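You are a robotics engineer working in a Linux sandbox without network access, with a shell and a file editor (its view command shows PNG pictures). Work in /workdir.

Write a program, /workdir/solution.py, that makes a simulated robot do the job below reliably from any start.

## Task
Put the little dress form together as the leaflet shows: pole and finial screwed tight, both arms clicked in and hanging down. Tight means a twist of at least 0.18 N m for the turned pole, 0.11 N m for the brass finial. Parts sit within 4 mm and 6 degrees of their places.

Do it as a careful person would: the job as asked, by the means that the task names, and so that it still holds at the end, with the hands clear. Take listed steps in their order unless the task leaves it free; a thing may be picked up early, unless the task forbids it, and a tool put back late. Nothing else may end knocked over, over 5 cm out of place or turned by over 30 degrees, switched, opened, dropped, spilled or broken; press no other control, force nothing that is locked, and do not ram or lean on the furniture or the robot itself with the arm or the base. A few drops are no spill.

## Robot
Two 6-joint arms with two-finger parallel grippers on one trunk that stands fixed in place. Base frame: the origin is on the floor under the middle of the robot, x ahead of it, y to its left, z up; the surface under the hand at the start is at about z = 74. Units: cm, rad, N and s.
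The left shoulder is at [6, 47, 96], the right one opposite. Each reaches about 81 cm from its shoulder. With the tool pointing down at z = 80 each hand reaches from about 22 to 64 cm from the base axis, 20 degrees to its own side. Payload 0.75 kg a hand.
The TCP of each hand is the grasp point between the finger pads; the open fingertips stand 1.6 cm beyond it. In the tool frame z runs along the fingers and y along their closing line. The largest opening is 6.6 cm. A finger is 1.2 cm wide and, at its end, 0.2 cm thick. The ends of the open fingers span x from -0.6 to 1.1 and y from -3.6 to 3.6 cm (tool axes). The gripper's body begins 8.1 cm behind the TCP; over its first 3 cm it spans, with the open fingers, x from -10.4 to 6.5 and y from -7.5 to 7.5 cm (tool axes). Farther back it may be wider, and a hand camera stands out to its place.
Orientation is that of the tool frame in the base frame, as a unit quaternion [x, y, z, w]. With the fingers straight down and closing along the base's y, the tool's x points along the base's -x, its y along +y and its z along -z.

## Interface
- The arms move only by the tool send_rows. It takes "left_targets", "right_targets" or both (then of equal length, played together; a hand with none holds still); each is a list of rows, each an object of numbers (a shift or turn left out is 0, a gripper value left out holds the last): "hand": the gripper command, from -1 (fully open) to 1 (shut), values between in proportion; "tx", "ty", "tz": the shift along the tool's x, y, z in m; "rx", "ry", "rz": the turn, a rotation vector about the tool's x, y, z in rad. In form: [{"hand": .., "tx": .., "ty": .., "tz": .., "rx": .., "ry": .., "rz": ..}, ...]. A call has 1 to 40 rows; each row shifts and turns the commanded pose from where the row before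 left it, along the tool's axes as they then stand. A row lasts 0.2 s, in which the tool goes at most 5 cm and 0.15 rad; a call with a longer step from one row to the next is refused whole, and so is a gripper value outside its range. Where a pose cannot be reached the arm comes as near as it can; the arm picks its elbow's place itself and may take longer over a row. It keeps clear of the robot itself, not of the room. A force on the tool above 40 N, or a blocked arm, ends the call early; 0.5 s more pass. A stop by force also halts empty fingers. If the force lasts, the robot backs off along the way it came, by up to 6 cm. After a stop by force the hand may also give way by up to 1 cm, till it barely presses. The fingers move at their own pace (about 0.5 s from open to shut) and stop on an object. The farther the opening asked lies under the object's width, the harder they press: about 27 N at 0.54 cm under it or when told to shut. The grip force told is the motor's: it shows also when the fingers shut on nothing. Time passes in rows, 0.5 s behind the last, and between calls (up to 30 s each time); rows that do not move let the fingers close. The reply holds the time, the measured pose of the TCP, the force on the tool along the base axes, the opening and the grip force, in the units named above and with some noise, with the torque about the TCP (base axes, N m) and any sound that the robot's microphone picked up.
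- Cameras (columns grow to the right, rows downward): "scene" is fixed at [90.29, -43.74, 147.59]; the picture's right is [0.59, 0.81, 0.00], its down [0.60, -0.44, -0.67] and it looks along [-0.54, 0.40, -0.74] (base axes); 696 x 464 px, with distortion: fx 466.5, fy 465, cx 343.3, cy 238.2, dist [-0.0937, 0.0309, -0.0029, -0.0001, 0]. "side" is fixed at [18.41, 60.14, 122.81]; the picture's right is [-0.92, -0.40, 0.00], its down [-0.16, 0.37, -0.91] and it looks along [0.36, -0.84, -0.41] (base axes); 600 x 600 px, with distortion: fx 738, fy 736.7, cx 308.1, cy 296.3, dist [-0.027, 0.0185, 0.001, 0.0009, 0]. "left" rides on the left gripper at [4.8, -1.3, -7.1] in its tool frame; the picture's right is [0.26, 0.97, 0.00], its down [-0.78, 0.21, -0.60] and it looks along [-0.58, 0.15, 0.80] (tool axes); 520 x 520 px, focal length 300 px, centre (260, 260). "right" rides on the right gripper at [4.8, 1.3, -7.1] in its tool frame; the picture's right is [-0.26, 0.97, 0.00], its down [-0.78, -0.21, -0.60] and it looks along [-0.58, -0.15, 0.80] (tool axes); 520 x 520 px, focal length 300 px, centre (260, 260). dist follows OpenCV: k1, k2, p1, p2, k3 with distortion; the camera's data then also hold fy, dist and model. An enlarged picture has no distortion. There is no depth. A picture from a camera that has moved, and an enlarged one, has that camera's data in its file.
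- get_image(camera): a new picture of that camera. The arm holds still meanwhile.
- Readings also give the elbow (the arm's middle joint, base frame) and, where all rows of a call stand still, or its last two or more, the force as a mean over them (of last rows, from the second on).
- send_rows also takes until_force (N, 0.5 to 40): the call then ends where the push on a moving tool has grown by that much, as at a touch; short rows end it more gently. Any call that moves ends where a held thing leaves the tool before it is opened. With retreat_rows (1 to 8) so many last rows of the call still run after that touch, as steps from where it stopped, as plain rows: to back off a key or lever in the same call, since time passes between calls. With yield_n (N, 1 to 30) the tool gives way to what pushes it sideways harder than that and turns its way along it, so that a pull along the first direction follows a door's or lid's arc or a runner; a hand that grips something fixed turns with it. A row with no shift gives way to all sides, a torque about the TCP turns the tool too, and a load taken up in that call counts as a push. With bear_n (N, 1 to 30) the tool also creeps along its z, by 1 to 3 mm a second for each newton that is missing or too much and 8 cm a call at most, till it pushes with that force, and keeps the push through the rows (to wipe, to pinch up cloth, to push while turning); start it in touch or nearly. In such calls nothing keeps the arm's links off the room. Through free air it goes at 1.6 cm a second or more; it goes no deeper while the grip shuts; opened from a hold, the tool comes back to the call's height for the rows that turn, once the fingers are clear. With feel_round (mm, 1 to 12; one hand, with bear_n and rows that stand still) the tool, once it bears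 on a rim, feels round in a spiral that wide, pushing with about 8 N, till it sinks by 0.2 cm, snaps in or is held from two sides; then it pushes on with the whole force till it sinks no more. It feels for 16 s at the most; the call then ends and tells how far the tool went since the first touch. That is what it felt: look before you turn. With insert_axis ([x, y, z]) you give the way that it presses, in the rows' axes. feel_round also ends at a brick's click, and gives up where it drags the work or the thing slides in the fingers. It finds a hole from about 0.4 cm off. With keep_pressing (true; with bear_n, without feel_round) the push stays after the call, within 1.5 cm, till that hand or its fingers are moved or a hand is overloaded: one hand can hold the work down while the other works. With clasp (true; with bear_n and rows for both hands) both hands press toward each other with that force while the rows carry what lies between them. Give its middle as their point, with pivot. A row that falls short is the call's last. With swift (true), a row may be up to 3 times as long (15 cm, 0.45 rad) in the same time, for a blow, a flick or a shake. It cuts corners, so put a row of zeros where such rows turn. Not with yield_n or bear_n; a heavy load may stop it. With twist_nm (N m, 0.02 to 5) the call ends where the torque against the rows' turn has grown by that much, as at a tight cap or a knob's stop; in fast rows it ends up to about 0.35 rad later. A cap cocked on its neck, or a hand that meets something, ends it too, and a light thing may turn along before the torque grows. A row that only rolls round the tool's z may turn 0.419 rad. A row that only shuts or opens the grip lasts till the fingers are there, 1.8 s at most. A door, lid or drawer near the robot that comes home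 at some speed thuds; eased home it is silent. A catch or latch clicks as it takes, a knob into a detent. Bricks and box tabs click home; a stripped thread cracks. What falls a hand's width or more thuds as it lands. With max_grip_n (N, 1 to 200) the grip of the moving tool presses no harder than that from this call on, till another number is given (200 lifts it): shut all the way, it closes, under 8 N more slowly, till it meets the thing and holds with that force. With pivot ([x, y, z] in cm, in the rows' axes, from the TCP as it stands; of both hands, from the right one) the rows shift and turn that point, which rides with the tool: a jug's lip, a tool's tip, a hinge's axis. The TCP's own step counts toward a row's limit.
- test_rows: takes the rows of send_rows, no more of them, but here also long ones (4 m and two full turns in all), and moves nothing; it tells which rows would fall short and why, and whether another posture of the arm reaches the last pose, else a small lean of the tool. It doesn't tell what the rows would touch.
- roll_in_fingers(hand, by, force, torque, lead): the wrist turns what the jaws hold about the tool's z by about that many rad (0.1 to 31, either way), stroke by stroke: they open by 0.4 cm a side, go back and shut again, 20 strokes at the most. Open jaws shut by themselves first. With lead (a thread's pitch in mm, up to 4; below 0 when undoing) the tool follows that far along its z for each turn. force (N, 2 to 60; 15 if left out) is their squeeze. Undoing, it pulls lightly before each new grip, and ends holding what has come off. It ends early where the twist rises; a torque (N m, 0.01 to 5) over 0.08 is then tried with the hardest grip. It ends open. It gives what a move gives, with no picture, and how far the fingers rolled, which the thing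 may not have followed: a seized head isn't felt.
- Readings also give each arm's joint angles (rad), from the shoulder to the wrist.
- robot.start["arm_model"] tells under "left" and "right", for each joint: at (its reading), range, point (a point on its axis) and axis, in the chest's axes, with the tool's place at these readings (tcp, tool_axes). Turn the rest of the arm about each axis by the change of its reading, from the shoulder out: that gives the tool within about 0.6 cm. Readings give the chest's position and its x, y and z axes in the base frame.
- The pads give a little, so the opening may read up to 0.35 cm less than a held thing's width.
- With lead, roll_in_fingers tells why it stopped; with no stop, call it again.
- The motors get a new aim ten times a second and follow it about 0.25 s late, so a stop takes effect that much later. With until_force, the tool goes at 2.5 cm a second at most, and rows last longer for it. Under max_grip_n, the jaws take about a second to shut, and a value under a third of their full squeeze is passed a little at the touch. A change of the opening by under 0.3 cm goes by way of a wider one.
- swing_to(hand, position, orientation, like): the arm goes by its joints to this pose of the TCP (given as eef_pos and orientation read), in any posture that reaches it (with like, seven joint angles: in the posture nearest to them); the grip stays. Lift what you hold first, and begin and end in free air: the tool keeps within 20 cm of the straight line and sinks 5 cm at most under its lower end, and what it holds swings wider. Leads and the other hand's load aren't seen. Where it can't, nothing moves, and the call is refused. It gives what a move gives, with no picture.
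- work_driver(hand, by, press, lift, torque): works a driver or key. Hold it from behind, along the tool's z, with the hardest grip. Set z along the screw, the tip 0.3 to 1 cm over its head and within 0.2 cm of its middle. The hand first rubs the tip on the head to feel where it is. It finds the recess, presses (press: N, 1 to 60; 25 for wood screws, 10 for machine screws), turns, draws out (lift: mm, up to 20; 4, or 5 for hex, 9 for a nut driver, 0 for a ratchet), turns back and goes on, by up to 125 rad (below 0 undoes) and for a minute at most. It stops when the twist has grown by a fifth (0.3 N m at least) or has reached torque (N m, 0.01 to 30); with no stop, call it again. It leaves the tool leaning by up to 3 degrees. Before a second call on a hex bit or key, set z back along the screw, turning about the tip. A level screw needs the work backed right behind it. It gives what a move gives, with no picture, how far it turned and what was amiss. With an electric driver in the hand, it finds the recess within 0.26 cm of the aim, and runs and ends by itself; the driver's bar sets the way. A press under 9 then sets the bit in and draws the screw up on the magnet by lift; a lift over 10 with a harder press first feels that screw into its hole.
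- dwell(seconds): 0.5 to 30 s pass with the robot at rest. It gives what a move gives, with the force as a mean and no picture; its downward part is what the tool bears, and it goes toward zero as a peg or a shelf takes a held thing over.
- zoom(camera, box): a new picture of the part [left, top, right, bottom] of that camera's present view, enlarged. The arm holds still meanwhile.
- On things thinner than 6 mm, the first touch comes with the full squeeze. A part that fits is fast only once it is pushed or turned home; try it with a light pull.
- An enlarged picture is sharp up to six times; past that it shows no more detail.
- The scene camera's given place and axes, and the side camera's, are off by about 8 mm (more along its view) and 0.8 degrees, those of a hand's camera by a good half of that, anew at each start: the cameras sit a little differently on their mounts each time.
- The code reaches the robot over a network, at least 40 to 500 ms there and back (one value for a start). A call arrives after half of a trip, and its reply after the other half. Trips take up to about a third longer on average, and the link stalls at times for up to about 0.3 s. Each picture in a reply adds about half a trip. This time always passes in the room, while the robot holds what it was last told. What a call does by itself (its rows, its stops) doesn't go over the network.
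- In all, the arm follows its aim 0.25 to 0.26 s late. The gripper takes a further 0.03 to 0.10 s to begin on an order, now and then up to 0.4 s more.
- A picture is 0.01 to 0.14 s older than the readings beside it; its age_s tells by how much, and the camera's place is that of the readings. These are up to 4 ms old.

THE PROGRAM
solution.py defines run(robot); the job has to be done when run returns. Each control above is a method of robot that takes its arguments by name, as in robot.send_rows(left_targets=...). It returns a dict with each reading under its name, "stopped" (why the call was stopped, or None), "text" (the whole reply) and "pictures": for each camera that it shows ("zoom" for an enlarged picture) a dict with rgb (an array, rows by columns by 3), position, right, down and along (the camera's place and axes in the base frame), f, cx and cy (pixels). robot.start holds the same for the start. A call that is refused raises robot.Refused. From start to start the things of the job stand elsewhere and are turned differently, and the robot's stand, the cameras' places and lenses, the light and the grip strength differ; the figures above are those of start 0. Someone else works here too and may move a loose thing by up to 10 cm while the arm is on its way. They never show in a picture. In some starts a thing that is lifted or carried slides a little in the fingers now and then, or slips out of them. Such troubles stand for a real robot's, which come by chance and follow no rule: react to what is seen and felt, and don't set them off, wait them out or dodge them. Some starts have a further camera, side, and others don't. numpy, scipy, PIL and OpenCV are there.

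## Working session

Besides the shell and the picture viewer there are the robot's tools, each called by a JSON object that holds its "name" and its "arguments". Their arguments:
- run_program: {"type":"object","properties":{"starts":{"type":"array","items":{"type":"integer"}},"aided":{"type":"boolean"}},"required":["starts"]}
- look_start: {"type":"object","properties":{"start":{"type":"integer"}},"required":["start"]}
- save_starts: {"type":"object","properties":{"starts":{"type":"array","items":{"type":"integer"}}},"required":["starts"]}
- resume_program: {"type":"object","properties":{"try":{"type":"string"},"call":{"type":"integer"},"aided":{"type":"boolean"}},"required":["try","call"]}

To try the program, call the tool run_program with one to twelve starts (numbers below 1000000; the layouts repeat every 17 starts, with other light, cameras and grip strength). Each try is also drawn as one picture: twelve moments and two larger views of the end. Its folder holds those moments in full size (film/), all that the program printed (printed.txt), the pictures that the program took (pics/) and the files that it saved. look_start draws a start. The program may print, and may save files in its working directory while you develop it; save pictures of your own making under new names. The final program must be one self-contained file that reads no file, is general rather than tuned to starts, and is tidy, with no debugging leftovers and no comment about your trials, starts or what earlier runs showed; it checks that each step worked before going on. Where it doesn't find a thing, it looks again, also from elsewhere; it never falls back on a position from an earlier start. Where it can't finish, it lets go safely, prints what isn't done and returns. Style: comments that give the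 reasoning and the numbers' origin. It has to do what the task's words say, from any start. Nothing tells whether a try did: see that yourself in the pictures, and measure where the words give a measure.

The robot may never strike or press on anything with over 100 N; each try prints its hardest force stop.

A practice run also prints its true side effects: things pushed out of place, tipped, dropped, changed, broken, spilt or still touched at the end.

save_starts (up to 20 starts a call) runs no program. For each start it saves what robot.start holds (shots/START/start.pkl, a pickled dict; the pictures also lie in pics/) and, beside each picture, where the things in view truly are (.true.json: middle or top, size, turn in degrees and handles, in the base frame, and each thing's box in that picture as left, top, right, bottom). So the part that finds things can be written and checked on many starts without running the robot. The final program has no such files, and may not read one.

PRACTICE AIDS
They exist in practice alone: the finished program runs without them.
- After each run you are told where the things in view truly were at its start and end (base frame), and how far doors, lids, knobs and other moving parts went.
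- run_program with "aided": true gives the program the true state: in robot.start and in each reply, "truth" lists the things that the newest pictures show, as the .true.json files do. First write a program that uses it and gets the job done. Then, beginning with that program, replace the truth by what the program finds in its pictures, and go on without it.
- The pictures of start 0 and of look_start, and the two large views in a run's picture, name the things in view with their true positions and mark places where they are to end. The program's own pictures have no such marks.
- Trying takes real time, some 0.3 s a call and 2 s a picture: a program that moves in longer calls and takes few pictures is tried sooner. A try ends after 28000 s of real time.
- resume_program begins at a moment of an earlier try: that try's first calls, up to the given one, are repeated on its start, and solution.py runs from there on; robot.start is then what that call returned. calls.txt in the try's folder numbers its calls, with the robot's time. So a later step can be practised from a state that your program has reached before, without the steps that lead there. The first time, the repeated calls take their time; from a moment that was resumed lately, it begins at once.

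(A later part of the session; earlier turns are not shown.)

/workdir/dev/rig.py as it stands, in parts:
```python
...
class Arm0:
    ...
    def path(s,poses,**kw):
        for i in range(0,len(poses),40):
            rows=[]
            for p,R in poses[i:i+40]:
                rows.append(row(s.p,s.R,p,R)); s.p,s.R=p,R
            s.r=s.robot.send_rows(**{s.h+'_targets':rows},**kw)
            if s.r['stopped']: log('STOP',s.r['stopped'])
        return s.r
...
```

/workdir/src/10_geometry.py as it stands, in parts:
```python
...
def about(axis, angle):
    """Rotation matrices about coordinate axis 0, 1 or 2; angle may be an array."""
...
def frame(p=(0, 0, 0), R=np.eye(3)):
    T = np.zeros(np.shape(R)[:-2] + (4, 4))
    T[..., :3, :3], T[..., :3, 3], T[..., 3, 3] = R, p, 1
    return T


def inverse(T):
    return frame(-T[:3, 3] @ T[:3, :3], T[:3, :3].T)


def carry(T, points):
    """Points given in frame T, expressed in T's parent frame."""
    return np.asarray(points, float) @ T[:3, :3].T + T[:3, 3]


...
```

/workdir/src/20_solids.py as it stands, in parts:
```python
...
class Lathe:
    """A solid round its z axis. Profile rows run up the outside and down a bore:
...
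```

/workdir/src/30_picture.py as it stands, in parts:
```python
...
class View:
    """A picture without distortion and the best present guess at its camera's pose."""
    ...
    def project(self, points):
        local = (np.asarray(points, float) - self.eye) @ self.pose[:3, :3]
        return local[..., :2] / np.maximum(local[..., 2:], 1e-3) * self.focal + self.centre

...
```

```bash
cd /workdir && cat src/30_picture.py src/40_belief.py
```

```text
# ---------------------------------------------------------------------------------------------
# Pictures: fitting a known shape to the edges in one picture
# ---------------------------------------------------------------------------------------------
def camera_pose(picture):
    u, _, vt = np.linalg.svd(np.c_[picture["right"], picture["down"], picture["along"]])
    return frame(picture["position"], u @ vt)


class View:
    """A picture without distortion and the best present guess at its camera's pose."""

    def __init__(self, picture):
        self.rgb = np.ascontiguousarray(picture["rgb"])
        self.pose = camera_pose(picture)
        self.focal = float(picture["f"])
        self.centre = np.array([picture["cx"], picture["cy"]]) - 0.5  # pixel centres count from 0
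        if picture.get("dist") is not None:
            given, wanted = (np.array([[self.focal, 0, self.centre[0]], [0, fy, self.centre[1]], [0, 0, 1]])
                             for fy in (picture["fy"], self.focal))
            self.rgb = cv2.undistort(self.rgb, given, np.array(picture["dist"], float), None, wanted)
        self.size = np.array(self.rgb.shape[1::-1])
        # The root evens out the grain between dark and bright areas.
        self.tone = np.sqrt(cv2.GaussianBlur(self.rgb.astype(np.float32), (0, 0), 0.7) + 4)
        self.slope = [cv2.Sobel(self.tone, cv2.CV_32F, i, 1 - i, scale=1 / 8) for i in (1, 0)]
        self.grain = max(float(np.median(np.linalg.norm(self.slope[0][::4, ::4], axis=2))), 0.04)

    @property
    def eye(self):
        return self.pose[:3, 3]

    def project(self, points):
        local = (np.asarray(points, float) - self.eye) @ self.pose[:3, :3]
        return local[..., :2] / np.maximum(local[..., 2:], 1e-3) * self.focal + self.centre

    def ray(self, pixel):
        return unit(self.pose[:3, :3] @ np.r_[(pixel - self.centre) / self.focal, 1])

    def on_plane(self, pixel, z):
        ray = self.ray(pixel)
        return self.eye + ray * (z - self.eye[2]) / min(ray[2], -1e-3)

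    def shows(self, points, screens=()):
        pixel = self.project(points)
        seen = ((pixel > 3) & (pixel < self.size - 4)).all(1)
        seen[seen] = ~hidden(points[seen], self.eye, screens)
        return seen

    def pixel_rates(self, points, origin):
        """How the points' pixels move with a twist about origin: shape (n, 2, 6)."""
        R = self.pose[:3, :3]
        local = (points - self.eye) @ R
        by_shift = (R.T[:2] - (local[:, :2] / local[:, 2:])[..., None] * R[:, 2]) \
            * (self.focal / local[:, 2])[:, None, None]
        return np.concatenate([by_shift, np.cross((points - origin)[:, None], by_shift)], 2)

    def edge_strength(self, pixel, normal, kind, reach, tape_px):
        """Strength of an edge (or of a dark line) in half-pixel steps along each normal."""
        steps = np.arange(-reach, reach + 0.1, 0.5)
        tangent = normal[:, ::-1] * [-1, 1]

        def sample(image, rows=slice(None), offset=0.0):
            line = pixel[rows, None] + normal[rows, None] * (steps + offset)[:, None]
            return sum(cv2.remap(image, (line + d * tangent[rows, None]).astype(np.float32), None,
                                 cv2.INTER_LINEAR, borderMode=cv2.BORDER_REPLICATE) for d in (-1.5, 0, 1.5)) / 3

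        gx, gy = sample(self.slope[0]), sample(self.slope[1])
        across, along = (((gx * d[:, :1, None] + gy * d[:, 1:, None]) ** 2).sum(2) for d in (normal, tangent))
        strength = np.sqrt(np.maximum(across - 3 * along, 0))
        tape = kind == TAPE
        if tape.any():
            one, middle, other = (sample(self.tone, tape, d).sum(2) for d in (-tape_px, 0, tape_px))
            strength[tape] = np.maximum(np.minimum(one, other) - middle, 0) / 4
        return steps, strength


class Edges:
    """The edges that a shape at `pose` would show in a view."""

    def __init__(self, view, solids, pose, screens, spacing=5):
        distance = np.linalg.norm(pose[:3, 3] - view.eye)
        self.px_per_cm = view.focal / distance
        eye = carry(inverse(pose), view.eye)
        gap = max(spacing / self.px_per_cm, 0.08)
        points, tangent, kind = map(np.concatenate, zip(*(solid.edges(eye, gap) for solid in solids)))
        own = ~hidden(points, eye, [(np.eye(4), solids)])
        seen = own.copy()
        seen[own] = view.shows(carry(pose, points[own]), screens)
        self.share = seen.sum() / max(own.sum(), 1)
        self.points, self.tangent, self.kind = points[seen], tangent[seen], kind[seen]

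    def pixels(self, view, pose):
        pixel = view.project(carry(pose, self.points))
        tangent = unit(view.project(carry(pose, self.points + 0.01 * self.tangent)) - pixel)
        return pixel, tangent[:, ::-1] * [1, -1]

    def peaks(self, view, pose, reach):
        """Pixels, normals, and for each the offsets and weights of the edges found nearby."""
        pixel, normal = self.pixels(view, pose)
        steps, s = view.edge_strength(pixel, normal, self.kind, reach, max(2.0, 0.12 * self.px_per_cm))
        a, b, c = s[:, :-2], s[:, 1:-1], s[:, 2:]
        peak = (b > a) & (b >= c)
        offset = steps[1:-1] + peak * 0.25 * (a - c) / np.minimum(a - 2 * b + c, -1e-6)
        # Clear of the grain counts most; among clear edges the stronger one is preferred.
        weight = peak * b ** 4 / (b ** 4 + (2.2 * view.grain) ** 4) * (0.5 + 0.5 * b / (b + 0.5))
        return pixel, normal, offset, weight


def nearest_edge(offset, weight, now, width):
    """Soft choice among the edges near each point: their mean offset and the trust in it."""
    pull = weight * np.exp(-0.5 * ((offset - now[:, None]) / width) ** 2)
    total = pull.sum(1)
    return (pull * offset).sum(1) / (total + 1e-9), total / (total + 0.15)


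def best_shift(view, pixel, normal, kind, spread):
    """The shift in the picture, within the 2x2 covariance `spread`, that lays most edges."""
    reach = min(3.2 * np.sqrt(np.linalg.eigvalsh(spread)[-1]), 200)
    scale = min(1.0, 30 / reach)
    n = int(reach * scale) + 1
    low, high = np.floor(pixel.min(0) - reach - 4).astype(int), np.ceil(pixel.max(0) + reach + 4).astype(int)
    low, high = np.maximum(low, 0), np.minimum(high, view.size)
    gx, gy = (g[low[1]:high[1], low[0]:high[0]] for g in view.slope)
    xx, xy, yy = (gx * gx).sum(2), (gx * gy).sum(2), (gy * gy).sum(2)
    direction = np.rint(np.arctan2(normal[:, 1], normal[:, 0]) / np.pi * 8).astype(int) % 8
    cells = np.rint((pixel - low + 0.5) * scale - 0.5).astype(int) + 2
    votes = np.zeros((2 * n + 1, 2 * n + 1))
    for d in np.unique(direction):
        c, s = np.cos(d * np.pi / 8), np.sin(d * np.pi / 8)
        across = c * c * xx + 2 * c * s * xy + s * s * yy
        power = np.maximum(across - 3 * (xx + yy - across), 0)
        support = cv2.dilate((power / (power + (4 * view.grain) ** 2)).astype(np.float32), np.ones((3, 3)))
        support = cv2.resize(support, None, fx=scale, fy=scale, interpolation=cv2.INTER_AREA)
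        support = np.pad(cv2.GaussianBlur(support, (0, 0), 0.8), n + 2)
        for x, y in cells[direction == d]:
            votes += support[y:y + 2 * n + 1, x:x + 2 * n + 1]
    shifts = np.stack(np.meshgrid(np.arange(-n, n + 1), np.arange(-n, n + 1)), -1) / scale
    unlikely = ((shifts @ np.linalg.inv(spread + np.eye(2))) * shifts).sum(-1)
    return shifts.reshape(-1, 2)[np.argmax(votes / len(kind) - 0.006 * unlikely)], 1 / scale


class Fit:
    """A shape fitted to a view, starting from a guess whose twist has covariance `prior`."""
    PIXEL_SD = 1.0  # neighbouring edge points share their errors, so each counts for little

    def __init__(self, view, solids, guess, prior, screens):
        self.pose, self.support, self.share, self.count = guess, 0.0, 0.0, 0
        edges = Edges(view, solids, guess, screens)
        self.share = edges.share
        if len(edges.points) < 10:
            return
        stiffness = np.linalg.inv(prior + 1e-10 * np.eye(6))
        rates = view.pixel_rates(carry(guess, edges.points), guess[:3, 3])
        mean = rates.mean(0)
        spread = mean @ prior @ mean.T
        width = np.sqrt(np.einsum("nij,jk,nik->", rates, prior, rates) / len(rates))
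        if width > 3:
            shift, cell = best_shift(view, *edges.pixels(view, guess), edges.kind, spread)
            gain = prior @ mean.T @ np.linalg.inv(spread + 0.25 * np.eye(2))
            self.pose = nudged(guess, gain @ shift)
            left = prior - gain @ mean @ prior
            width = max(1.5 * cell, np.sqrt(np.einsum("nij,jk,nik->", rates, left, rates) / len(rates)))
        widths = np.geomspace(np.clip(width, 1.5, 9), 0.8, 4 if width < 3 else 7)
        for step, width in enumerate(widths):
            if step in (0, 3) and np.abs(self.pose - guess).max() > 0.03:
                edges = Edges(view, solids, self.pose, screens)
                if len(edges.points) < 10:
                    return
            pixel, normal, offset, weight = edges.peaks(view, self.pose, np.ceil(2.5 * width + 1))
            rates = view.pixel_rates(carry(self.pose, edges.points), self.pose[:3, 3])
            J = np.einsum("ni,nij->nj", normal, rates)
            so_far, move = twist_between(guess, self.pose), np.zeros(6)
            for _ in range(3):
                target, trust = nearest_edge(offset, weight, J @ move, width)
                weighted = J.T * trust / max(width, self.PIXEL_SD) ** 2
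                self.information = weighted @ J
                self.evidence = weighted @ (target + J @ so_far)
                move = np.linalg.solve(self.information + stiffness, self.evidence) - so_far
            self.pose = nudged(self.pose, move)
        self.twist = so_far + move
        self.surprise = self.twist @ stiffness @ self.twist
        self.edges, self.share, self.count = edges, edges.share, len(trust)
        self.support = float(nearest_edge(offset, weight, J @ move, 0.9)[1].mean() / 0.85)
# ---------------------------------------------------------------------------------------------
# Belief: one Kalman filter over the arms' errors, the cameras' mounts and the parts' poses
# ---------------------------------------------------------------------------------------------
class Belief:
    """Holds the joint covariance. Each node keeps its own estimate and takes corrections."""

    def __init__(self):
        self.covariance, self.nodes = np.zeros((0, 0)), []

    def add(self, node, sd):
        node.belief, node.slot = self, len(self.covariance) + np.arange(len(sd))
        self.covariance = np.pad(self.covariance, (0, len(sd)))
        self.nodes.append(node)
        self.forget(node.slot, sd)

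    def forget(self, slot, sd):
        self.covariance[slot], self.covariance[:, slot] = 0, 0
        self.loosen(slot, sd)

    def loosen(self, slot, sd):
        self.covariance[slot, slot] += np.square(sd)

    def blank(self):
        return np.zeros((6, len(self.covariance)))

    def spread(self, H):
        return H @ self.covariance @ H.T

    def update(self, H, information, evidence):
        """Take in a measurement of H @ state, given in information form (may be singular)."""
        PH = self.covariance @ H.T
        gain = PH @ np.linalg.inv(np.eye(len(H)) + information @ H @ PH)
        self.covariance -= gain @ information @ PH.T
        self.covariance = (self.covariance + self.covariance.T) / 2
        change = gain @ evidence
        for node in self.nodes:
            node.correct(change[node.slot])


class Linkage:
    """Where an arm's tool truly is. The readings are off by joint offsets (the task's 2 to 6
    degrees) and by the place of the arm's base; a small wandering error covers the rest."""
    SD = np.r_[0.03, 0.02, 0.02, 0.05, 0.04, 0.04, [0.5] * 3, 0.007, 0.007, 1e-4]
    WANDER_SD = np.r_[[0.07] * 3, [0.003] * 3]

    def __init__(self, belief, side):
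        self.shoulder, self.joints = SHOULDER[side], np.zeros(6)
        self.errors = np.zeros(18)  # joint offsets, twist of the base, wandering twist of the tool
        belief.add(self, np.r_[self.SD, self.WANDER_SD])

    def correct(self, change):
        self.errors += change

    def base(self):
        return nudged(frame(self.shoulder), self.errors[6:12]) @ frame(-self.shoulder)

    def tool(self, q):
        T = self.base() @ chain(self.shoulder, q + self.errors[:6])[0]
        return frame(T[..., :3, 3] + self.errors[12:15], turn(self.errors[15:]) @ T[..., :3, :3])

    def postures(self, T):
        """The joint readings at which the tool truly is at T."""
        T = inverse(self.base()) @ nudged(T, -self.errors[12:])
        return [q - self.errors[:6] for q in solve_arm(self.shoulder, T)]

    @property
    def pose(self):
        return self.tool(self.joints)

    def sensitivity(self, point):
        H = self.belief.blank()
        H[:, self.slot] = np.hstack([jacobian(self.shoulder, self.joints + self.errors[:6], point),
                                     screws(np.eye(3), self.shoulder, point),
                                     screws(np.eye(3), self.pose[:3, 3], point)])
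        return H

    def moved_to(self, q):
        """The wandering error fades with the way that the joints have gone."""
        keep = np.exp(-np.abs(q - self.joints).sum() / 0.8)
        self.joints, slot = q, self.slot[12:]
        self.errors[12:] *= keep
        self.belief.covariance[slot] *= keep
        self.belief.covariance[:, slot] *= keep
        self.belief.loosen(slot, self.WANDER_SD * np.sqrt(1 - keep ** 2))


class Body:
    """A camera or a part. It rides on a parent (an arm or a part), or stands in the room."""

    def __init__(self, belief, parent, local, sd):
        self.parent, self.local = parent, local
        belief.add(self, sd)

    def correct(self, change):
        self.local = nudged(self.local, change)

    @property
    def pose(self):
        return self.local if self.parent is None else self.parent.pose @ self.local

    def sensitivity(self, point):
        H = self.belief.blank() if self.parent is None else self.parent.sensitivity(point)
        axes = np.eye(3) if self.parent is None else self.parent.pose[:3, :3]
        H[:, self.slot] = screws(axes, self.pose[:3, 3], point)
        return H

    def put(self, parent, pose, sd):
        """Start afresh at this pose in the room, from now on riding on parent."""
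        self.parent, self.local = parent, pose if parent is None else inverse(parent.pose) @ pose
        self.belief.forget(self.slot, sd)
```

```bash
cd /workdir && cat dev/ba2.py dev/t_torso.py dev/lib.py dev/build.py dev/t_ekf.py; cat dev/rig.py; ls -la /tmp/D.pkl runs/*
```

```text
from lib import *
def rows_of(s): return np.c_[s.z,s.kind,s.radius]
def bundle(views,bodies,sigs,free,ties=None):
    """views: list of (View, camera sd(6), screens); bodies: list of dict(pose,solids,sd); free: {id(solid): (row sd array n x 7 [z,r0..r5], pose sd 6)}"""
    idx={};sd=[]
    def add(k,s): idx[k]=len(sd); sd.extend(s)
    for g,v in enumerate(views): add(('c',g),v[1])
    solids={}
    for bi,b in enumerate(bodies):
        add(('b',bi),b['sd'])
        for s in b['solids']:
            if id(s) not in solids:
                solids[id(s)]=s; f=free.get(id(s),(np.zeros((len(s.z),7)),np.zeros(6)))
                add(('r',id(s)),np.maximum(f[0],1e-6).ravel()); add(('p',id(s)),np.maximum(f[1],1e-6))
    n=len(sd);x=np.zeros(n);Pr=1/np.array(sd)**2;R0={k:rows_of(s) for k,s in solids.items()}
    for sig in sigs:
        H=np.diag(Pr);r=-Pr*x;tot=[]
        for g,(v,_,scr) in enumerate(views):
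            for bi,b in enumerate(bodies):
                Tb=b['pose'];ppc=v.focal/np.linalg.norm(Tb[:3,3]-v.eye)
                screens=scr+[(o['pose'],o['solids']) for o in bodies]
                for s in b['solids']:
                    Tw=Tb@s.pose;k,phi,kind,lw=s.edge_spots(carry(inverse(Tw),v.eye),max(5/ppc,0.06))
                    X,ra,al=s.surface(k,phi);W=carry(Tw,X);m=v.shows(W,screens)
                    if m.sum()<3: continue
                    e=Edges.__new__(Edges);e.points,e.tangent,e.kind,e.px_per_cm=X[m],unit(np.where(lw[:,None],al,ra))[m],kind[m],ppc
                    sg=max(sig*ppc/30,0.9) if sig>1 else 0.9
                    pix,nor,off,wt=e.peaks(v,Tw,np.ceil(2.5*sg+1));t,w=nearest_edge(off,wt,np.zeros(len(off)),sg)
                    W=W[m];k=k[m];phi=phi[m]
                    G=lambda o:np.einsum('ni,nij->nj',nor,v.pixel_rates(W,o))
                    J=np.zeros((len(t),n));i=idx['c',g];J[:,i:i+6]=-G(v.eye)
                    i=idx['b',bi];J[:,i:i+6]=G(Tb[:3,3])
                    gg=G(Tw[:3,3]);i=idx['p',id(s)];J[:,i:i+3]=gg[:,:3]@Tb[:3,:3];J[:,i+3:i+6]=gg[:,3:]@Tb[:3,:3]
                    gl=gg[:,:3]@Tw[:3,:3];kk=np.clip(k.astype(int),0,len(s.z)-2);a=k-kk;ar=np.arange(len(t))
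                    rad=(gl[:,0]*np.cos(phi)+gl[:,1]*np.sin(phi))[:,None]*section_terms(phi)
                    for kr,ww in ((kk,1-a),(kk+1,a)):
                        i=idx['r',id(s)]+7*kr;J[ar,i]+=ww*gl[:,2]
                        for c in range(6): J[ar,i+1+c]+=ww*rad[:,c]
                    c=np.nonzero(np.abs(J).sum(0))[0];Jc=J[:,c];w=w/max(sg,1)**2
                    H[np.ix_(c,c)]+=Jc.T@(Jc*w[:,None]);r[c]+=Jc.T@(w*t);tot.append((w.sum(),(w*t*t).sum(),len(t)))
        dx=np.linalg.solve(H,r)*1.3;x+=dx;tot=np.sum(tot,0)
        for g,(v,_,_) in enumerate(views): v.pose=nudged(v.pose,dx[idx['c',g]:][:6])
        for bi,b in enumerate(bodies): b['pose']=nudged(b['pose'],dx[idx['b',bi]:][:6])
        for kx,s in solids.items():
            d=x[idx['r',kx]:][:7*len(s.z)].reshape(-1,7);d=d*(np.abs(d)>1e-4);R=R0[kx].copy();R[:,[0,2,3,4,5,6,7]]+=d
            for i in range(len(R)):
                if R[i,2]==0: R[i,0]=R[1 if i==0 else i-1,0] if R0[kx][i,0]==R0[kx][1 if i==0 else i-1,0] else R[i,0]
            s.__init__(s.colour,R,nudged(s.pose,dx[idx['p',kx]:][:6]))
    print('rms',np.sqrt(tot[1]/tot[0]),tot[0]/tot[2])
def show(solids):
    for s in solids:
        print(s.colour,s.pose[:3,3],np.degrees(turn_of(s.pose[:3,:3])).round(1))
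        print('  ',[tuple([round(float(r[0]),2),int(r[1])]+[round(float(c),2) for c in (r[2:3] if s.round else r[2:])]) for r in rows_of(s)])
def finger(side,gap):
    pts=[(x*sx,side*(gap/2+y),z) for z,x,ys in ((1.6,0.65,(0,0.2)),(-1,1.5,(0.15,1.25)),(-4.5,2.7,(0.45,2.4)),(-6,3.3,(0.55,2.7)),(-8.7,2.4,(0.65,2.7))) for y in ys for sx in(1,-1)]
    return Block(pts)
from ba2 import *
D=pickle.load(open('/tmp/D.pkl','rb'))
views=[]
for d in D:
    if not d['tag'].startswith('torso') or not d['tag'].endswith('z'): continue
    v=View(d['pic']);v.pose=d['pose'];h=d['cam']
    tool=v.pose@inverse(inverse(frame(d['r'][h+'_eef_pos'],Rotation.from_quat(d['r'][h+'_orientation']).as_matrix()))@camera_pose(d['pic']))
    views.append((v,[.04]*3+[.002]*3,[(tool,[finger(1,5.8),finger(-1,5.8)])]))
b=dict(pose=frame([35.2,-9.4,74],about(2,-102*DEG)),solids=TORSO,sd=[.3,.3,1e-4,1e-5,1e-5,.03])
n=len(TORSO[0].z);sd=np.zeros((n,7));sd[1:-1]=[.02,.3,.15,.2,.05,.08,0];sd[1,0]=0
for i in range(n):
    if TORSO[0].kind[i]>0: sd[i,0]=.5
    if TORSO[0].radius[i,5]>0: sd[i,6]=.4
sd[-2,2:]=0
def lat(s,z=.2,r=.1):
    a=np.zeros((len(s.z),7));a[:,0]=z;a[:,1]=r*(s.radius[:,0]>0);return a
free={id(TORSO[0]):(sd,np.zeros(6)),id(TORSO[1]):(lat(TORSO[1]),np.zeros(6))}
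for s in TORSO[2:]: free[id(s)]=(lat(s),[0,.05,.5,0,0,0])
if len(sys.argv)>1: bundle(views,[b],(8,8,8,6,6,6,5,5,4,4,3,3,2,2,2,1.5,1.5,1,1,1,1),free)
show(TORSO);print(b['pose'][:3,3],np.degrees(turn_of(b['pose'][:3,:3])))
sheet([draw(views[i][0],[(b['pose'],TORSO)],2,views[i][2]) for i in (0,2,4,6,7,9,13,14)],'/tmp/m0.png',cols=4,size=390)
pickle.dump((b['pose'],[(v[0].pose) for v in views]),open('/tmp/torso.pkl','wb'))
import sys,pickle,time,glob,json
sys.path.insert(0,'/workdir/dev')
from sheet import sheet
for _f in sorted(glob.glob('/workdir/src/*.py')): exec(compile(open(_f).read(),_f,'exec'))
np.set_printoptions(precision=3,suppress=True,linewidth=200)
def draw(v,items,scale=1,screens=()):
    im=cv2.resize(v.rgb,None,fx=scale,fy=scale,interpolation=cv2.INTER_CUBIC)
    for k,(pose,solids) in enumerate(items):
        e=Edges(v,solids,pose,[o for j,o in enumerate(items) if j!=k]+list(screens))
        for u,kind in zip(e.pixels(v,pose)[0],e.kind):
            x,y=np.round((u+0.5)*scale-0.5).astype(int); c=[(0,255,0),(0,255,255),(255,0,255)][int(kind)]
            im[y:y+min(scale,2),x:x+min(scale,2)]=c
    return im
import glob,sys
def source(extra=()):
    return '\n\n\n'.join(open(f).read().strip('\n') for f in sorted(glob.glob('/workdir/src/*.py'))+list(extra))+'\n'
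if __name__=='__main__':
    open('/workdir/solution.py','w').write(source(sys.argv[1:]))
from lib import *
D=[]
for r in ('005','006','004'):
    d=[d for d in pickle.load(open(glob.glob(f'/workdir/runs/{r}_*/data.pkl')[0],'rb')) if d['kind']=='pic']
    D+=[x for i,x in enumerate(d) if x['tag'] not in('grip','own') and not(r=='004' and 10<=i<=25)]
T={t['name']:t for t in D[-1]['truth']};T.update({t['name']:t for t in D[-20]['truth']});T.update({t['name']:t for t in D[20]['truth']})
def readq(r,h):
    q=np.array(r[h+'_joint angles'])[[0,1,3,4,5,6]]*MIRROR[h]
    Tr=frame(r[h+'_eef_pos'],Rotation.from_quat(r[h+'_orientation']).as_matrix())
    J=jacobian(SHOULDER[h],q)/np.array([.015]*3+[.0007]*3)[:,None];e=twist_between(chain(SHOULDER[h],q)[0],Tr)/np.array([.015]*3+[.0007]*3)
    return q+np.linalg.solve(J.T@J+np.eye(6)/.0007**2,J.T@e),Tr
B=Belief();arm={h:Linkage(B,h) for h in SHOULDER};cam={}
for h in arm:
    d=[d for d in D if d['cam']==h][0];cam[h]=Body(B,arm[h],inverse(readq(d['r'],h)[1])@camera_pose(d['pic']),[.35]*3+[.007]*3)
SH={'iron foot':FOOT,'turned pole':POLE,'pin dish':DISH,'brass collar':COLLAR,'neck cap':CAP,'brass finial':FINIAL}
P={n:Body(B,None,frame(np.r_[T[n]['centre'][:2],74]),[.03,.03,.003,.001,.001,.001]) for n in SH}
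tor=(frame([34.8,-9.3,74]),TORSO)
def run(show):
  for d in D:
    h=d['cam'];arm[h].moved_to(readq(d['r'],h)[0]);v=View(d['pic']);out=[]
    for n,p in P.items():
        v.pose=cam[h].pose;o=p.pose[:3,3];H=p.sensitivity(o)-cam[h].sensitivity(o)
        f=Fit(v,SH[n],p.pose,B.spread(H),[(x.pose,SH[m]) for m,x in P.items() if m!=n]+[tor])
        if f.count:
            out.append('%s %.2f/%.0f'%(n[-4:],f.support,f.surprise))
            if f.support>0.7 and f.share>0.5 and f.surprise<40:
                Q=np.diag([.02]*3+[.004]*3)**2+np.outer(*[np.r_[(o-v.eye)*0.004,0,0,0]]*2);M=np.linalg.inv(np.eye(6)+f.information@Q)
                B.update(H,M@f.information,M@f.evidence)
    d['pose']=cam[h].pose
    if show: print(h[0],d['tag'],'%.2f'%v.grain,' '.join(out))
t=time.time();run(0);print(time.time()-t,len(D))
for h in arm: B.forget(arm[h].slot[:12],arm[h].SD/5);B.forget(cam[h].slot,[.1]*3+[.003]*3)
run(len(sys.argv)>1)
for h in arm: print(arm[h].errors[:12],np.sqrt(np.diag(B.covariance))[arm[h].slot[:12]],cam[h].local[:3,3])
pickle.dump(D,open('/tmp/D.pkl','wb'))
LOG=open('log.txt','w')
def log(*a):
    print(*a,file=LOG); LOG.flush()
DATA=[]
def dump(): pickle.dump(DATA,open('data.pkl','wb'))
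def slim(r): return {k:v for k,v in r.items() if k not in('pictures','text')}
class Arm0:
    def __init__(s,robot,h):
        s.robot,s.h=robot,h; s.r=robot.start; s.p,s.R=read_pose(s.r,h)
    def path(s,poses,**kw):
        for i in range(0,len(poses),40):
            rows=[]
            for p,R in poses[i:i+40]:
                rows.append(row(s.p,s.R,p,R)); s.p,s.R=p,R
            s.r=s.robot.send_rows(**{s.h+'_targets':rows},**kw)
            if s.r['stopped']: log('STOP',s.r['stopped'])
        return s.r
    def go(s,p,R,**k): return s.path(line(s.p,s.R,np.array(p,float),R,**k))
    def swing(s,p,R):
        q=ik(s.h,np.array(p,float),R)
        s.r=s.robot.swing_to(hand=s.h,position=[float(x) for x in p],orientation=[float(x) for x in Rot.from_matrix(R).as_quat()],like=[float(x) for x in np.insert(q*SG[s.h],2,0)])
        s.p,s.R=np.array(p,float),R
    def pic(s,box=None,tag='',cam=None):
        cam=cam or s.h
        r=s.robot.get_image(camera=cam) if box is None else s.robot.zoom(camera=cam,box=[int(b) for b in box])
        pic=r['pictures'][cam if box is None else 'zoom']
        DATA.append(dict(kind='pic',tag=tag,cam=cam,pic=pic,r=slim(s.r),truth=r.get('truth'),cmd=(s.p,s.R)))
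        return pic
def truth(r,name): return [t for t in r['truth'] if t['name']==name]
class ArmJ(Arm0):
    def __init__(s,robot,h):
        Arm0.__init__(s,robot,h); s.q=ik(h,s.p,s.R,read_q(s.r,h))
    def joints(s,qs,step=4.,**kw):
        poses=[]
        for q in qs:
            n=1
            while True:
                P=[fk(s.h,s.q+(q-s.q)*i/n) for i in range(n+1)]
                if all(np.linalg.norm(a[0]-b[0])<step and np.linalg.norm(logm(a[1].T@b[1]))<0.14 for a,b in zip(P,P[1:])) and np.abs(q-s.q).max()/n<0.16: break
                n+=1
            poses+=P[1:]; s.q=np.array(q)
        s.path(poses,**kw)
        if 'reach' in s.r['text']: log(s.r['text'])
        DATA.append(dict(kind='move',h=s.h,q=s.q.copy(),r={k:v for k,v in slim(s.r).items() if k!='truth'}))
        return s.r
def proj(pic,X):
    d=np.array(X)-pic['position']; z=d@pic['along']
    return np.array([pic['cx']+pic['f']*(d@pic['right'])/z,pic['cy']+pic['f']*(d@pic['down'])/z])
def view(h,T,az,el,D,lead=20,roll=0):
    el=np.radians(el)
    d=np.array([np.cos(az)*np.cos(el),np.sin(az)*np.cos(el),-np.sin(el)])
    R=tool_R(az,np.pi/2-el-np.radians(lead)*np.cos(roll),roll)
    return np.array(T)-D*d-R@CAMP[h],R
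def lifted(h,q,z=100):
    p,R=fk(h,q)
    for dz in np.linspace(max(z-p[2],0),0,12):
        q2=ik(h,p+[0,0,dz],R,q)
        if ok(q2): return q2
    return q
def shot(A,name,X,az,el,D,half=60,roll=0,z=98):
    p,R=view(A.h,X,az,el,D,roll=roll)
    q=ik(A.h,p,R,np.r_[0,0,0,0,A.q[4],0])
    if not ok(q): log('no',name,el,q); return
    A.joints([lifted(A.h,A.q,z),lifted(A.h,q,z),q])
    pic=A.pic(tag=name)
    if half:
        u=np.clip(proj(pic,X),half,520-half)
        A.pic(box=np.r_[u-half,u+half],tag=name+'z')
-rw-r--r-- 1 agent agent 91455230 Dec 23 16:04 /tmp/D.pkl

runs/002_start9:
total 872
drwxr-xr-x 4 agent agent   4096 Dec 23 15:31 .
drwxr-xr-x 7 agent agent   4096 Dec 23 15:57 ..
-rw-r--r-- 1 agent agent    178 Jan  1  1970 calls.txt
drwxr-xr-x 2 agent agent   4096 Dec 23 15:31 film
-rw-r--r-- 1 agent agent 861513 Jan  1  1970 film.png
drwxr-xr-x 2 agent agent   4096 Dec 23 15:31 pics
-rw-r--r-- 1 agent agent   1942 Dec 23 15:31 printed.txt
-rw-r--r-- 1 agent agent    734 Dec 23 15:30 solution.py

runs/003_start0:
total 1376
drwxr-xr-x 4 agent agent    4096 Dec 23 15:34 .
drwxr-xr-x 7 agent agent    4096 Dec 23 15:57 ..
-rw-r--r-- 1 agent agent    1793 Jan  1  1970 calls.txt
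drwxr-xr-x 2 agent agent    4096 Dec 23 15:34 film
-rw-r--r-- 1 agent agent 1356132 Jan  1  1970 film.png
-rw-r--r-- 1 agent agent   22133 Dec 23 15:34 log.txt
drwxr-xr-x 2 agent agent    4096 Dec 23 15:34 pics
-rw-r--r-- 1 agent agent       0 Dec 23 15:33 printed.txt
-rw-r--r-- 1 agent agent    2422 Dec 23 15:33 solution.py

runs/004_start12:
total 30044
drwxr-xr-x 4 agent agent     4096 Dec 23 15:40 .
drwxr-xr-x 7 agent agent     4096 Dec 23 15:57 ..
-rw-r--r-- 1 agent agent     1096 Jan  1  1970 calls.txt
-rw-r--r-- 1 agent agent 29362775 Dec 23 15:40 data.pkl
drwxr-xr-x 2 agent agent     4096 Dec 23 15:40 film
-rw-r--r-- 1 agent agent  1370879 Jan  1  1970 film.png
-rw-r--r-- 1 agent agent        0 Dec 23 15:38 log.txt
drwxr-xr-x 2 agent agent     4096 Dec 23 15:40 pics
-rw-r--r-- 1 agent agent        0 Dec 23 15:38 printed.txt
-rw-r--r-- 1 agent agent     6520 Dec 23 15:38 solution.py

runs/005_start12:
total 38272
drwxr-xr-x 4 agent agent     4096 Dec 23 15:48 .
drwxr-xr-x 7 agent agent     4096 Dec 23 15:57 ..
-rw-r--r-- 1 agent agent     5041 Jan  1  1970 calls.txt
-rw-r--r-- 1 agent agent 37763116 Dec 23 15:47 data.pkl
drwxr-xr-x 2 agent agent     4096 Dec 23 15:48 film
-rw-r--r-- 1 agent agent  1391023 Jan  1  1970 film.png
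-rw-r--r-- 1 agent agent        0 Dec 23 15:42 log.txt
drwxr-xr-x 2 agent agent     4096 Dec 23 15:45 pics
-rw-r--r-- 1 agent agent        0 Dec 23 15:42 printed.txt
-rw-r--r-- 1 agent agent     7866 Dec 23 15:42 solution.py

runs/006_start12:
total 45972
drwxr-xr-x 4 agent agent     4096 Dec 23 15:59 .
drwxr-xr-x 7 agent agent     4096 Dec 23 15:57 ..
-rw-r--r-- 1 agent agent     1889 Jan  1  1970 calls.txt
-rw-r--r-- 1 agent agent 45721443 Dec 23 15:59 data.pkl
drwxr-xr-x 2 agent agent     4096 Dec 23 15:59 film
-rw-r--r-- 1 agent agent  1315852 Jan  1  1970 film.png
-rw-r--r-- 1 agent agent       30 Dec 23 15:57 log.txt
drwxr-xr-x 2 agent agent     4096 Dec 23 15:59 pics
-rw-r--r-- 1 agent agent        0 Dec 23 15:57 printed.txt
-rw-r--r-- 1 agent agent     7978 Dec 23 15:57 solution.py
```

View /workdir/start0/pics/000_scene.png

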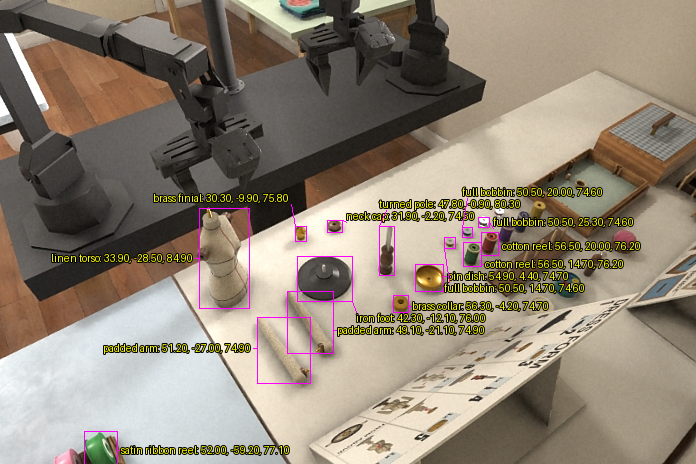

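```bash
cd /workdir/dev && python3 - <<'E'
import re
s=open('/workdir/src/25_shapes.py').read()
i=s.index('TORSO =');j=s.index('ARM =')
new='''TORSO = [Lathe("linen", [(0, 0, 0), (0, 0, 3.85, .1, .55), (1.2, 0, 4.05, .1, 0.6), (2.51, 2, 4.0, .13, .6, .03, .07), (4.2, 0, 3.65, .1, 0.55), (6.0, 0, 3.0, 0, 0.42),
    (7.7, 2, 2.62, 0, 0.36), (9.4, 0, 2.8, 0, 0.4), (11, 0, 3.1, -.1, 0.48, 0, 0, 0.35), (12.43, 2, 3.32, -.23, 0.53, -.06, .02, 0.7), (14.0, 0, 3.2, -.1, 0.7, 0, 0, 0.4),
    (15.6, 0, 3.0, 0, 0.94), (16.8, 0, 2.5, 0, 0.96), (17.6, 0, 1.86, 0, 0.4), (18.37, 2, 1.42, 0, 0.01), (20.0, 1, 1.31, 0, 0.01), (20.0, 0, 0)]),
    Lathe("brass", [(20, 0, 0), (20, 1, 0.24), (21.8, 0, 0.24), (21.9, 0, 0.17), (21.9, 0, 0)])] + [
    Lathe("wood", [(3.0, 0, 0.3), (3.0, 0, 1.1), (4.5, 1, 1.1), (4.6, 0, 1.0), (4.6, 1, 0.35), (3.0, 0, 0.3)], frame((0, 0, 15.55), about(1, s * np.pi / 2))) for s in (1, -1)]
'''
open('/workdir/src/25_shapes.py','w').write(s[:i]+new+s[j:])
E
sed -i 's/frame(\[35.2,-9.4,74\],about(2,-102\*DEG))/frame([34.78,-9.45,74],about(2,-101.4*DEG))/' t_torso.py && python3 t_torso.py && python3 -c "
import pickle
D=pickle.load(open('/tmp/D.pkl','rb'))
print([(i,d['tag'],d['cam']) for i,d in enumerate(D) if d['tag'].startswith(('torso','arm'))])"
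```

```text
linen [0. 0. 0.] [0. 0. 0.]
   [(0.0, 0, 0.0, 0.0, 0.0, 0.0, 0.0, 0.0), (0.0, 0, 3.85, 0.1, 0.55, 0.0, 0.0, 0.0), (1.2, 0, 4.05, 0.1, 0.6, 0.0, 0.0, 0.0), (2.51, 2, 4.0, 0.13, 0.6, 0.03, 0.07, 0.0), (4.2, 0, 3.65, 0.1, 0.55, 0.0, 0.0, 0.0), (6.0, 0, 3.0, 0.0, 0.42, 0.0, 0.0, 0.0), (7.7, 2, 2.62, 0.0, 0.36, 0.0, 0.0, 0.0), (9.4, 0, 2.8, 0.0, 0.4, 0.0, 0.0, 0.0), (11.0, 0, 3.1, -0.1, 0.48, 0.0, 0.0, 0.35), (12.43, 2, 3.32, -0.23, 0.53, -0.06, 0.02, 0.7), (14.0, 0, 3.2, -0.1, 0.7, 0.0, 0.0, 0.4), (15.6, 0, 3.0, 0.0, 0.94, 0.0, 0.0, 0.0), (16.8, 0, 2.5, 0.0, 0.96, 0.0, 0.0, 0.0), (17.6, 0, 1.86, 0.0, 0.4, 0.0, 0.0, 0.0), (18.37, 2, 1.42, 0.0, 0.01, 0.0, 0.0, 0.0), (20.0, 1, 1.31, 0.0, 0.01, 0.0, 0.0, 0.0), (20.0, 0, 0.0, 0.0, 0.0, 0.0, 0.0, 0.0)]
brass [0. 0. 0.] [0. 0. 0.]
   [(20.0, 0, 0.0), (20.0, 1, 0.24), (21.8, 0, 0.24), (21.9, 0, 0.17), (21.9, 0, 0.0)]
wood [ 0.    0.   15.55] [ 0. 90.  0.]
   [(3.0, 0, 0.3), (3.0, 0, 1.1), (4.5, 1, 1.1), (4.6, 0, 1.0), (4.6, 1, 0.35), (3.0, 0, 0.3)]
wood [ 0.    0.   15.55] [ -0. -90.  -0.]
   [(3.0, 0, 0.3), (3.0, 0, 1.1), (4.5, 1, 1.1), (4.6, 0, 1.0), (4.6, 1, 0.35), (3.0, 0, 0.3)]
[34.78 -9.45 74.  ] [  -0.    -0.  -101.4]
[(12, 'torso', 'left'), (13, 'torsoz', 'left'), (46, 'torso', 'right'), (47, 'torsoz', 'right'), (48, 'torso', 'right'), (49, 'torsoz', 'right'), (50, 'torso', 'right'), (51, 'torsoz', 'right'), (52, 'torso', 'right'), (53, 'torsoz', 'right'), (54, 'torso', 'right'), (55, 'torsoz', 'right'), (56, 'torso', 'right'), (57, 'torsoz', 'right'), (58, 'torso', 'right'), (59, 'torsoz', 'right'), (60, 'torso', 'right'), (61, 'torsoz', 'right'), (62, 'torso', 'right'), (63, 'torsoz', 'right'), (64, 'arm', 'right'), (65, 'armz', 'right'), (66, 'arm', 'right'), (67, 'armz', 'right'), (68, 'arm', 'right'), (69,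 'armz', 'right'), (70, 'arm', 'right'), (71, 'armz', 'right'), (82, 'torso', 'left'), (83, 'torsoz', 'left'), (84, 'torso', 'left'), (85, 'torsoz', 'left'), (86, 'torso', 'left'), (87, 'torsoz', 'left'), (88, 'torso', 'left'), (89, 'torsoz', 'left'), (90, 'torso', 'left'), (91, 'torsoz', 'left'), (102, 'torso', 'right'), (103, 'torsoz', 'right'), (104, 'torso', 'right'), (105, 'torsoz', 'right'), (106, 'arm', 'right'), (107, 'armz', 'right'), (108, 'arm', 'right'), (109, 'armz', 'right'), (110, 'arm', 'right'), (111, 'armz', 'right')]
```

View /tmp/m0.png

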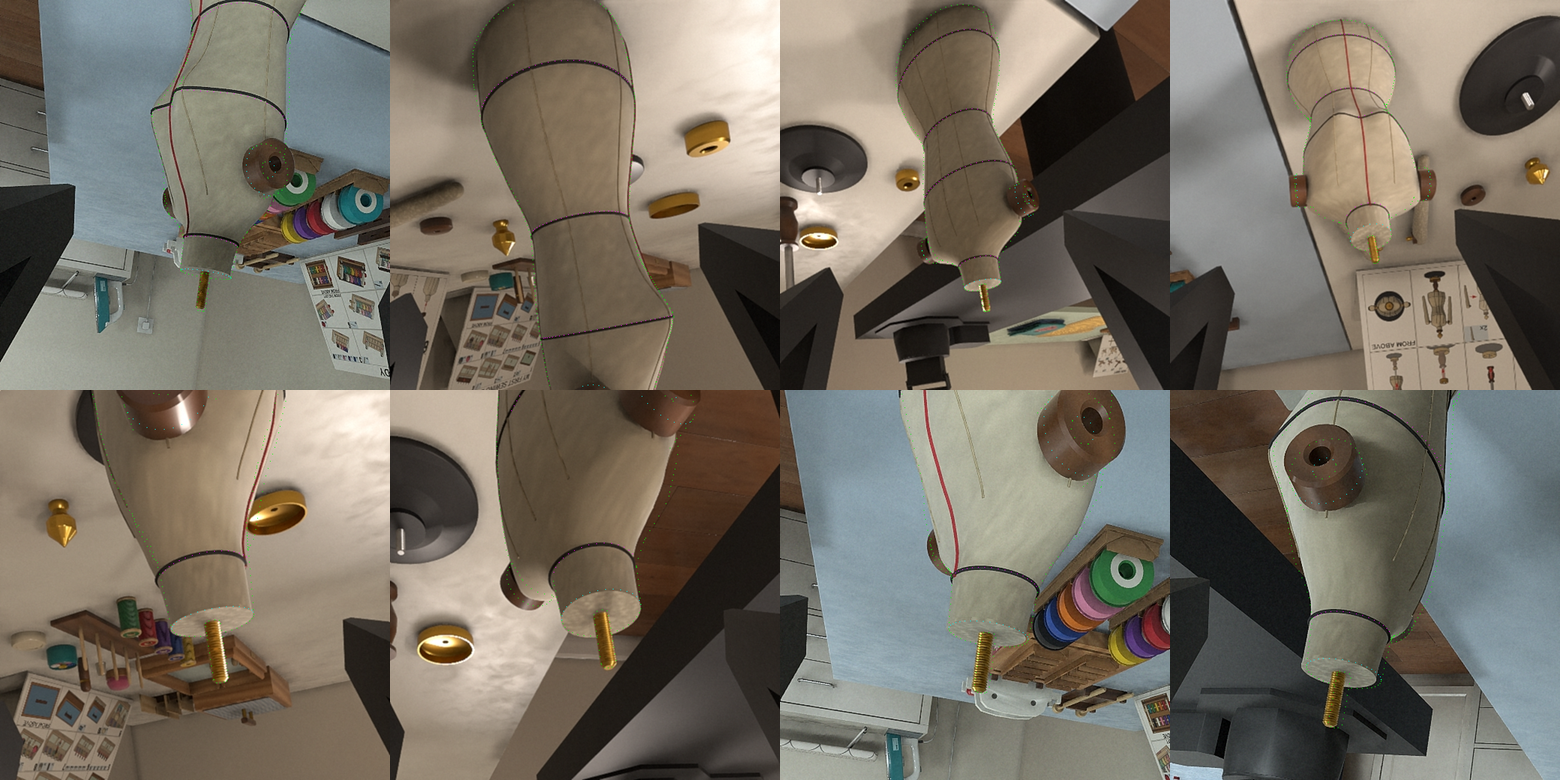

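```bash
cd /workdir/dev && cat > /tmp/t1.py <<'E'
import sys;sys.path.insert(0,'/workdir/dev')
from ba2 import *
D=pickle.load(open('/tmp/D.pkl','rb'))
views=[]
for d in D:
    if not d['tag'].startswith('torso') or not d['tag'].endswith('z'): continue
    v=View(d['pic']);v.pose=d['pose'];views.append(v)
T=frame([34.78,-9.45,74],about(2,-101.4*DEG))
def tri(obs):
    A=np.zeros((3,3));b=np.zeros(3)
    for i,u in obs:
        r=views[i].ray(np.array(u)*520/390);M=np.eye(3)-np.outer(r,r);A+=M;b+=M@views[i].eye
    X=np.linalg.solve(A,b);print(carry(inverse(T),X),[views[i].project(X)*390/520-u for i,u in obs])
tri([(0,(274,163)),(13,(1093-780,418-390)),(14,(1319-1170,455-390))])
E
python3 /tmp/t1.py
```

```text
[-5.024 -0.005 15.446] [array([0.113, 1.236]), array([-1.395, -0.982]), array([ 0.61 , -1.401])]
```

```bash
cd /workdir/dev && python3 - <<'E'
s=open('/workdir/src/25_shapes.py').read()
s=s.replace('[(3.0, 0, 0.3), (3.0, 0, 1.1), (4.5, 1, 1.1), (4.6, 0, 1.0), (4.6, 1, 0.35), (3.0, 0, 0.3)], frame((0, 0, 15.55)','[(3.6, 0, 0.33), (3.6, 0, 1.2), (4.9, 1, 1.2), (5.05, 1, 1.05), (5.05, 1, 0.42), (4.9, 0, 0.33), (3.6, 0, 0.33)], frame((0, 0, 15.45)')
open('/workdir/src/25_shapes.py','w').write(s)
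E
sed -i "s/\[0,.05,.5,0,0,0\]/[0,.02,.1,0,0,0]/; s/(8,8,8,6,6,6,5,5,4,4,3,3,2,2,2,1.5,1.5,1,1,1,1)/(5,5,4,4,3,3,3,2,2,2,2,1.5,1.5,1.5,1,1,1,1)/; s/cols=4,size=390/cols=3,size=520/; s/(0,2,4,6,7,9,13,14)/(0,2,4,6,13,14)/; s/,2,views/,1,views/" t_torso.py && python3 t_torso.py 1
```

```text
rms 0.5147600226172754 0.7680930681513217
linen [ 0.  0. -0.] [-0.  0.  0.]
   [(0.0, 0, 0.0, 0.0, 0.0, 0.0, 0.0, 0.0), (0.0, 0, 3.9, 0.08, 0.6, -0.06, 0.12, 0.0), (1.2, 0, 3.84, -0.0, 0.54, 0.07, -0.03, 0.0), (2.58, 2, 4.03, 0.12, 0.61, 0.01, 0.07, 0.0), (4.2, 0, 3.62, 0.13, 0.58, -0.01, 0.06, 0.0), (6.01, 0, 3.03, 0.08, 0.48, -0.01, 0.06, 0.0), (7.74, 2, 2.59, -0.01, 0.35, 0.0, 0.04, 0.0), (9.4, 0, 2.77, -0.06, 0.37, -0.01, 0.04, 0.0), (11.0, 0, 3.07, -0.17, 0.42, -0.05, 0.01, 0.22), (12.49, 2, 3.31, -0.2, 0.53, -0.07, 0.03, 0.75), (14.01, 0, 3.25, -0.24, 0.61, 0.01, -0.04, 0.09), (15.59, 0, 2.92, 0.03, 0.88, 0.09, 0.11, 0.0), (16.8, 0, 2.5, 0.25, 1.01, 0.13, 0.26, 0.0), (17.6, 0, 1.87, 0.15, 0.55, 0.08, 0.08, 0.0), (18.41, 2, 1.4, 0.1, 0.01, 0.0, -0.0, 0.0), (20.04, 1, 1.31, 0.0, 0.01, 0.0, 0.0, 0.0), (20.04, 0, 0.0, 0.0, 0.0, 0.0, 0.0, 0.0)]
brass [-0. -0.  0.] [ 0. -0.  0.]
   [(20.05, 0, 0.0), (20.05, 1, 0.23), (21.86, 0, 0.23), (21.95, 0, 0.16), (21.95, 0, 0.0)]
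wood [ 0.     0.081 15.501] [-0. 90.  0.]
   [(3.46, 0, 0.35), (3.92, 0, 1.04), (4.96, 1, 1.05), (5.06, 1, 0.95), (5.06, 1, 0.44), (4.85, 0, 0.28), (3.62, 0, 0.25)]
wood [-0.     0.123 15.517] [ -0. -90.  -0.]
   [(3.6, 0, 0.33), (3.94, 0, 1.04), (4.96, 1, 1.05), (4.96, 1, 1.05), (4.94, 1, 0.32), (4.94, 0, 0.32), (3.6, 0, 0.34)]
[34.781 -9.433 74.   ] [   0.       0.    -101.474]
```

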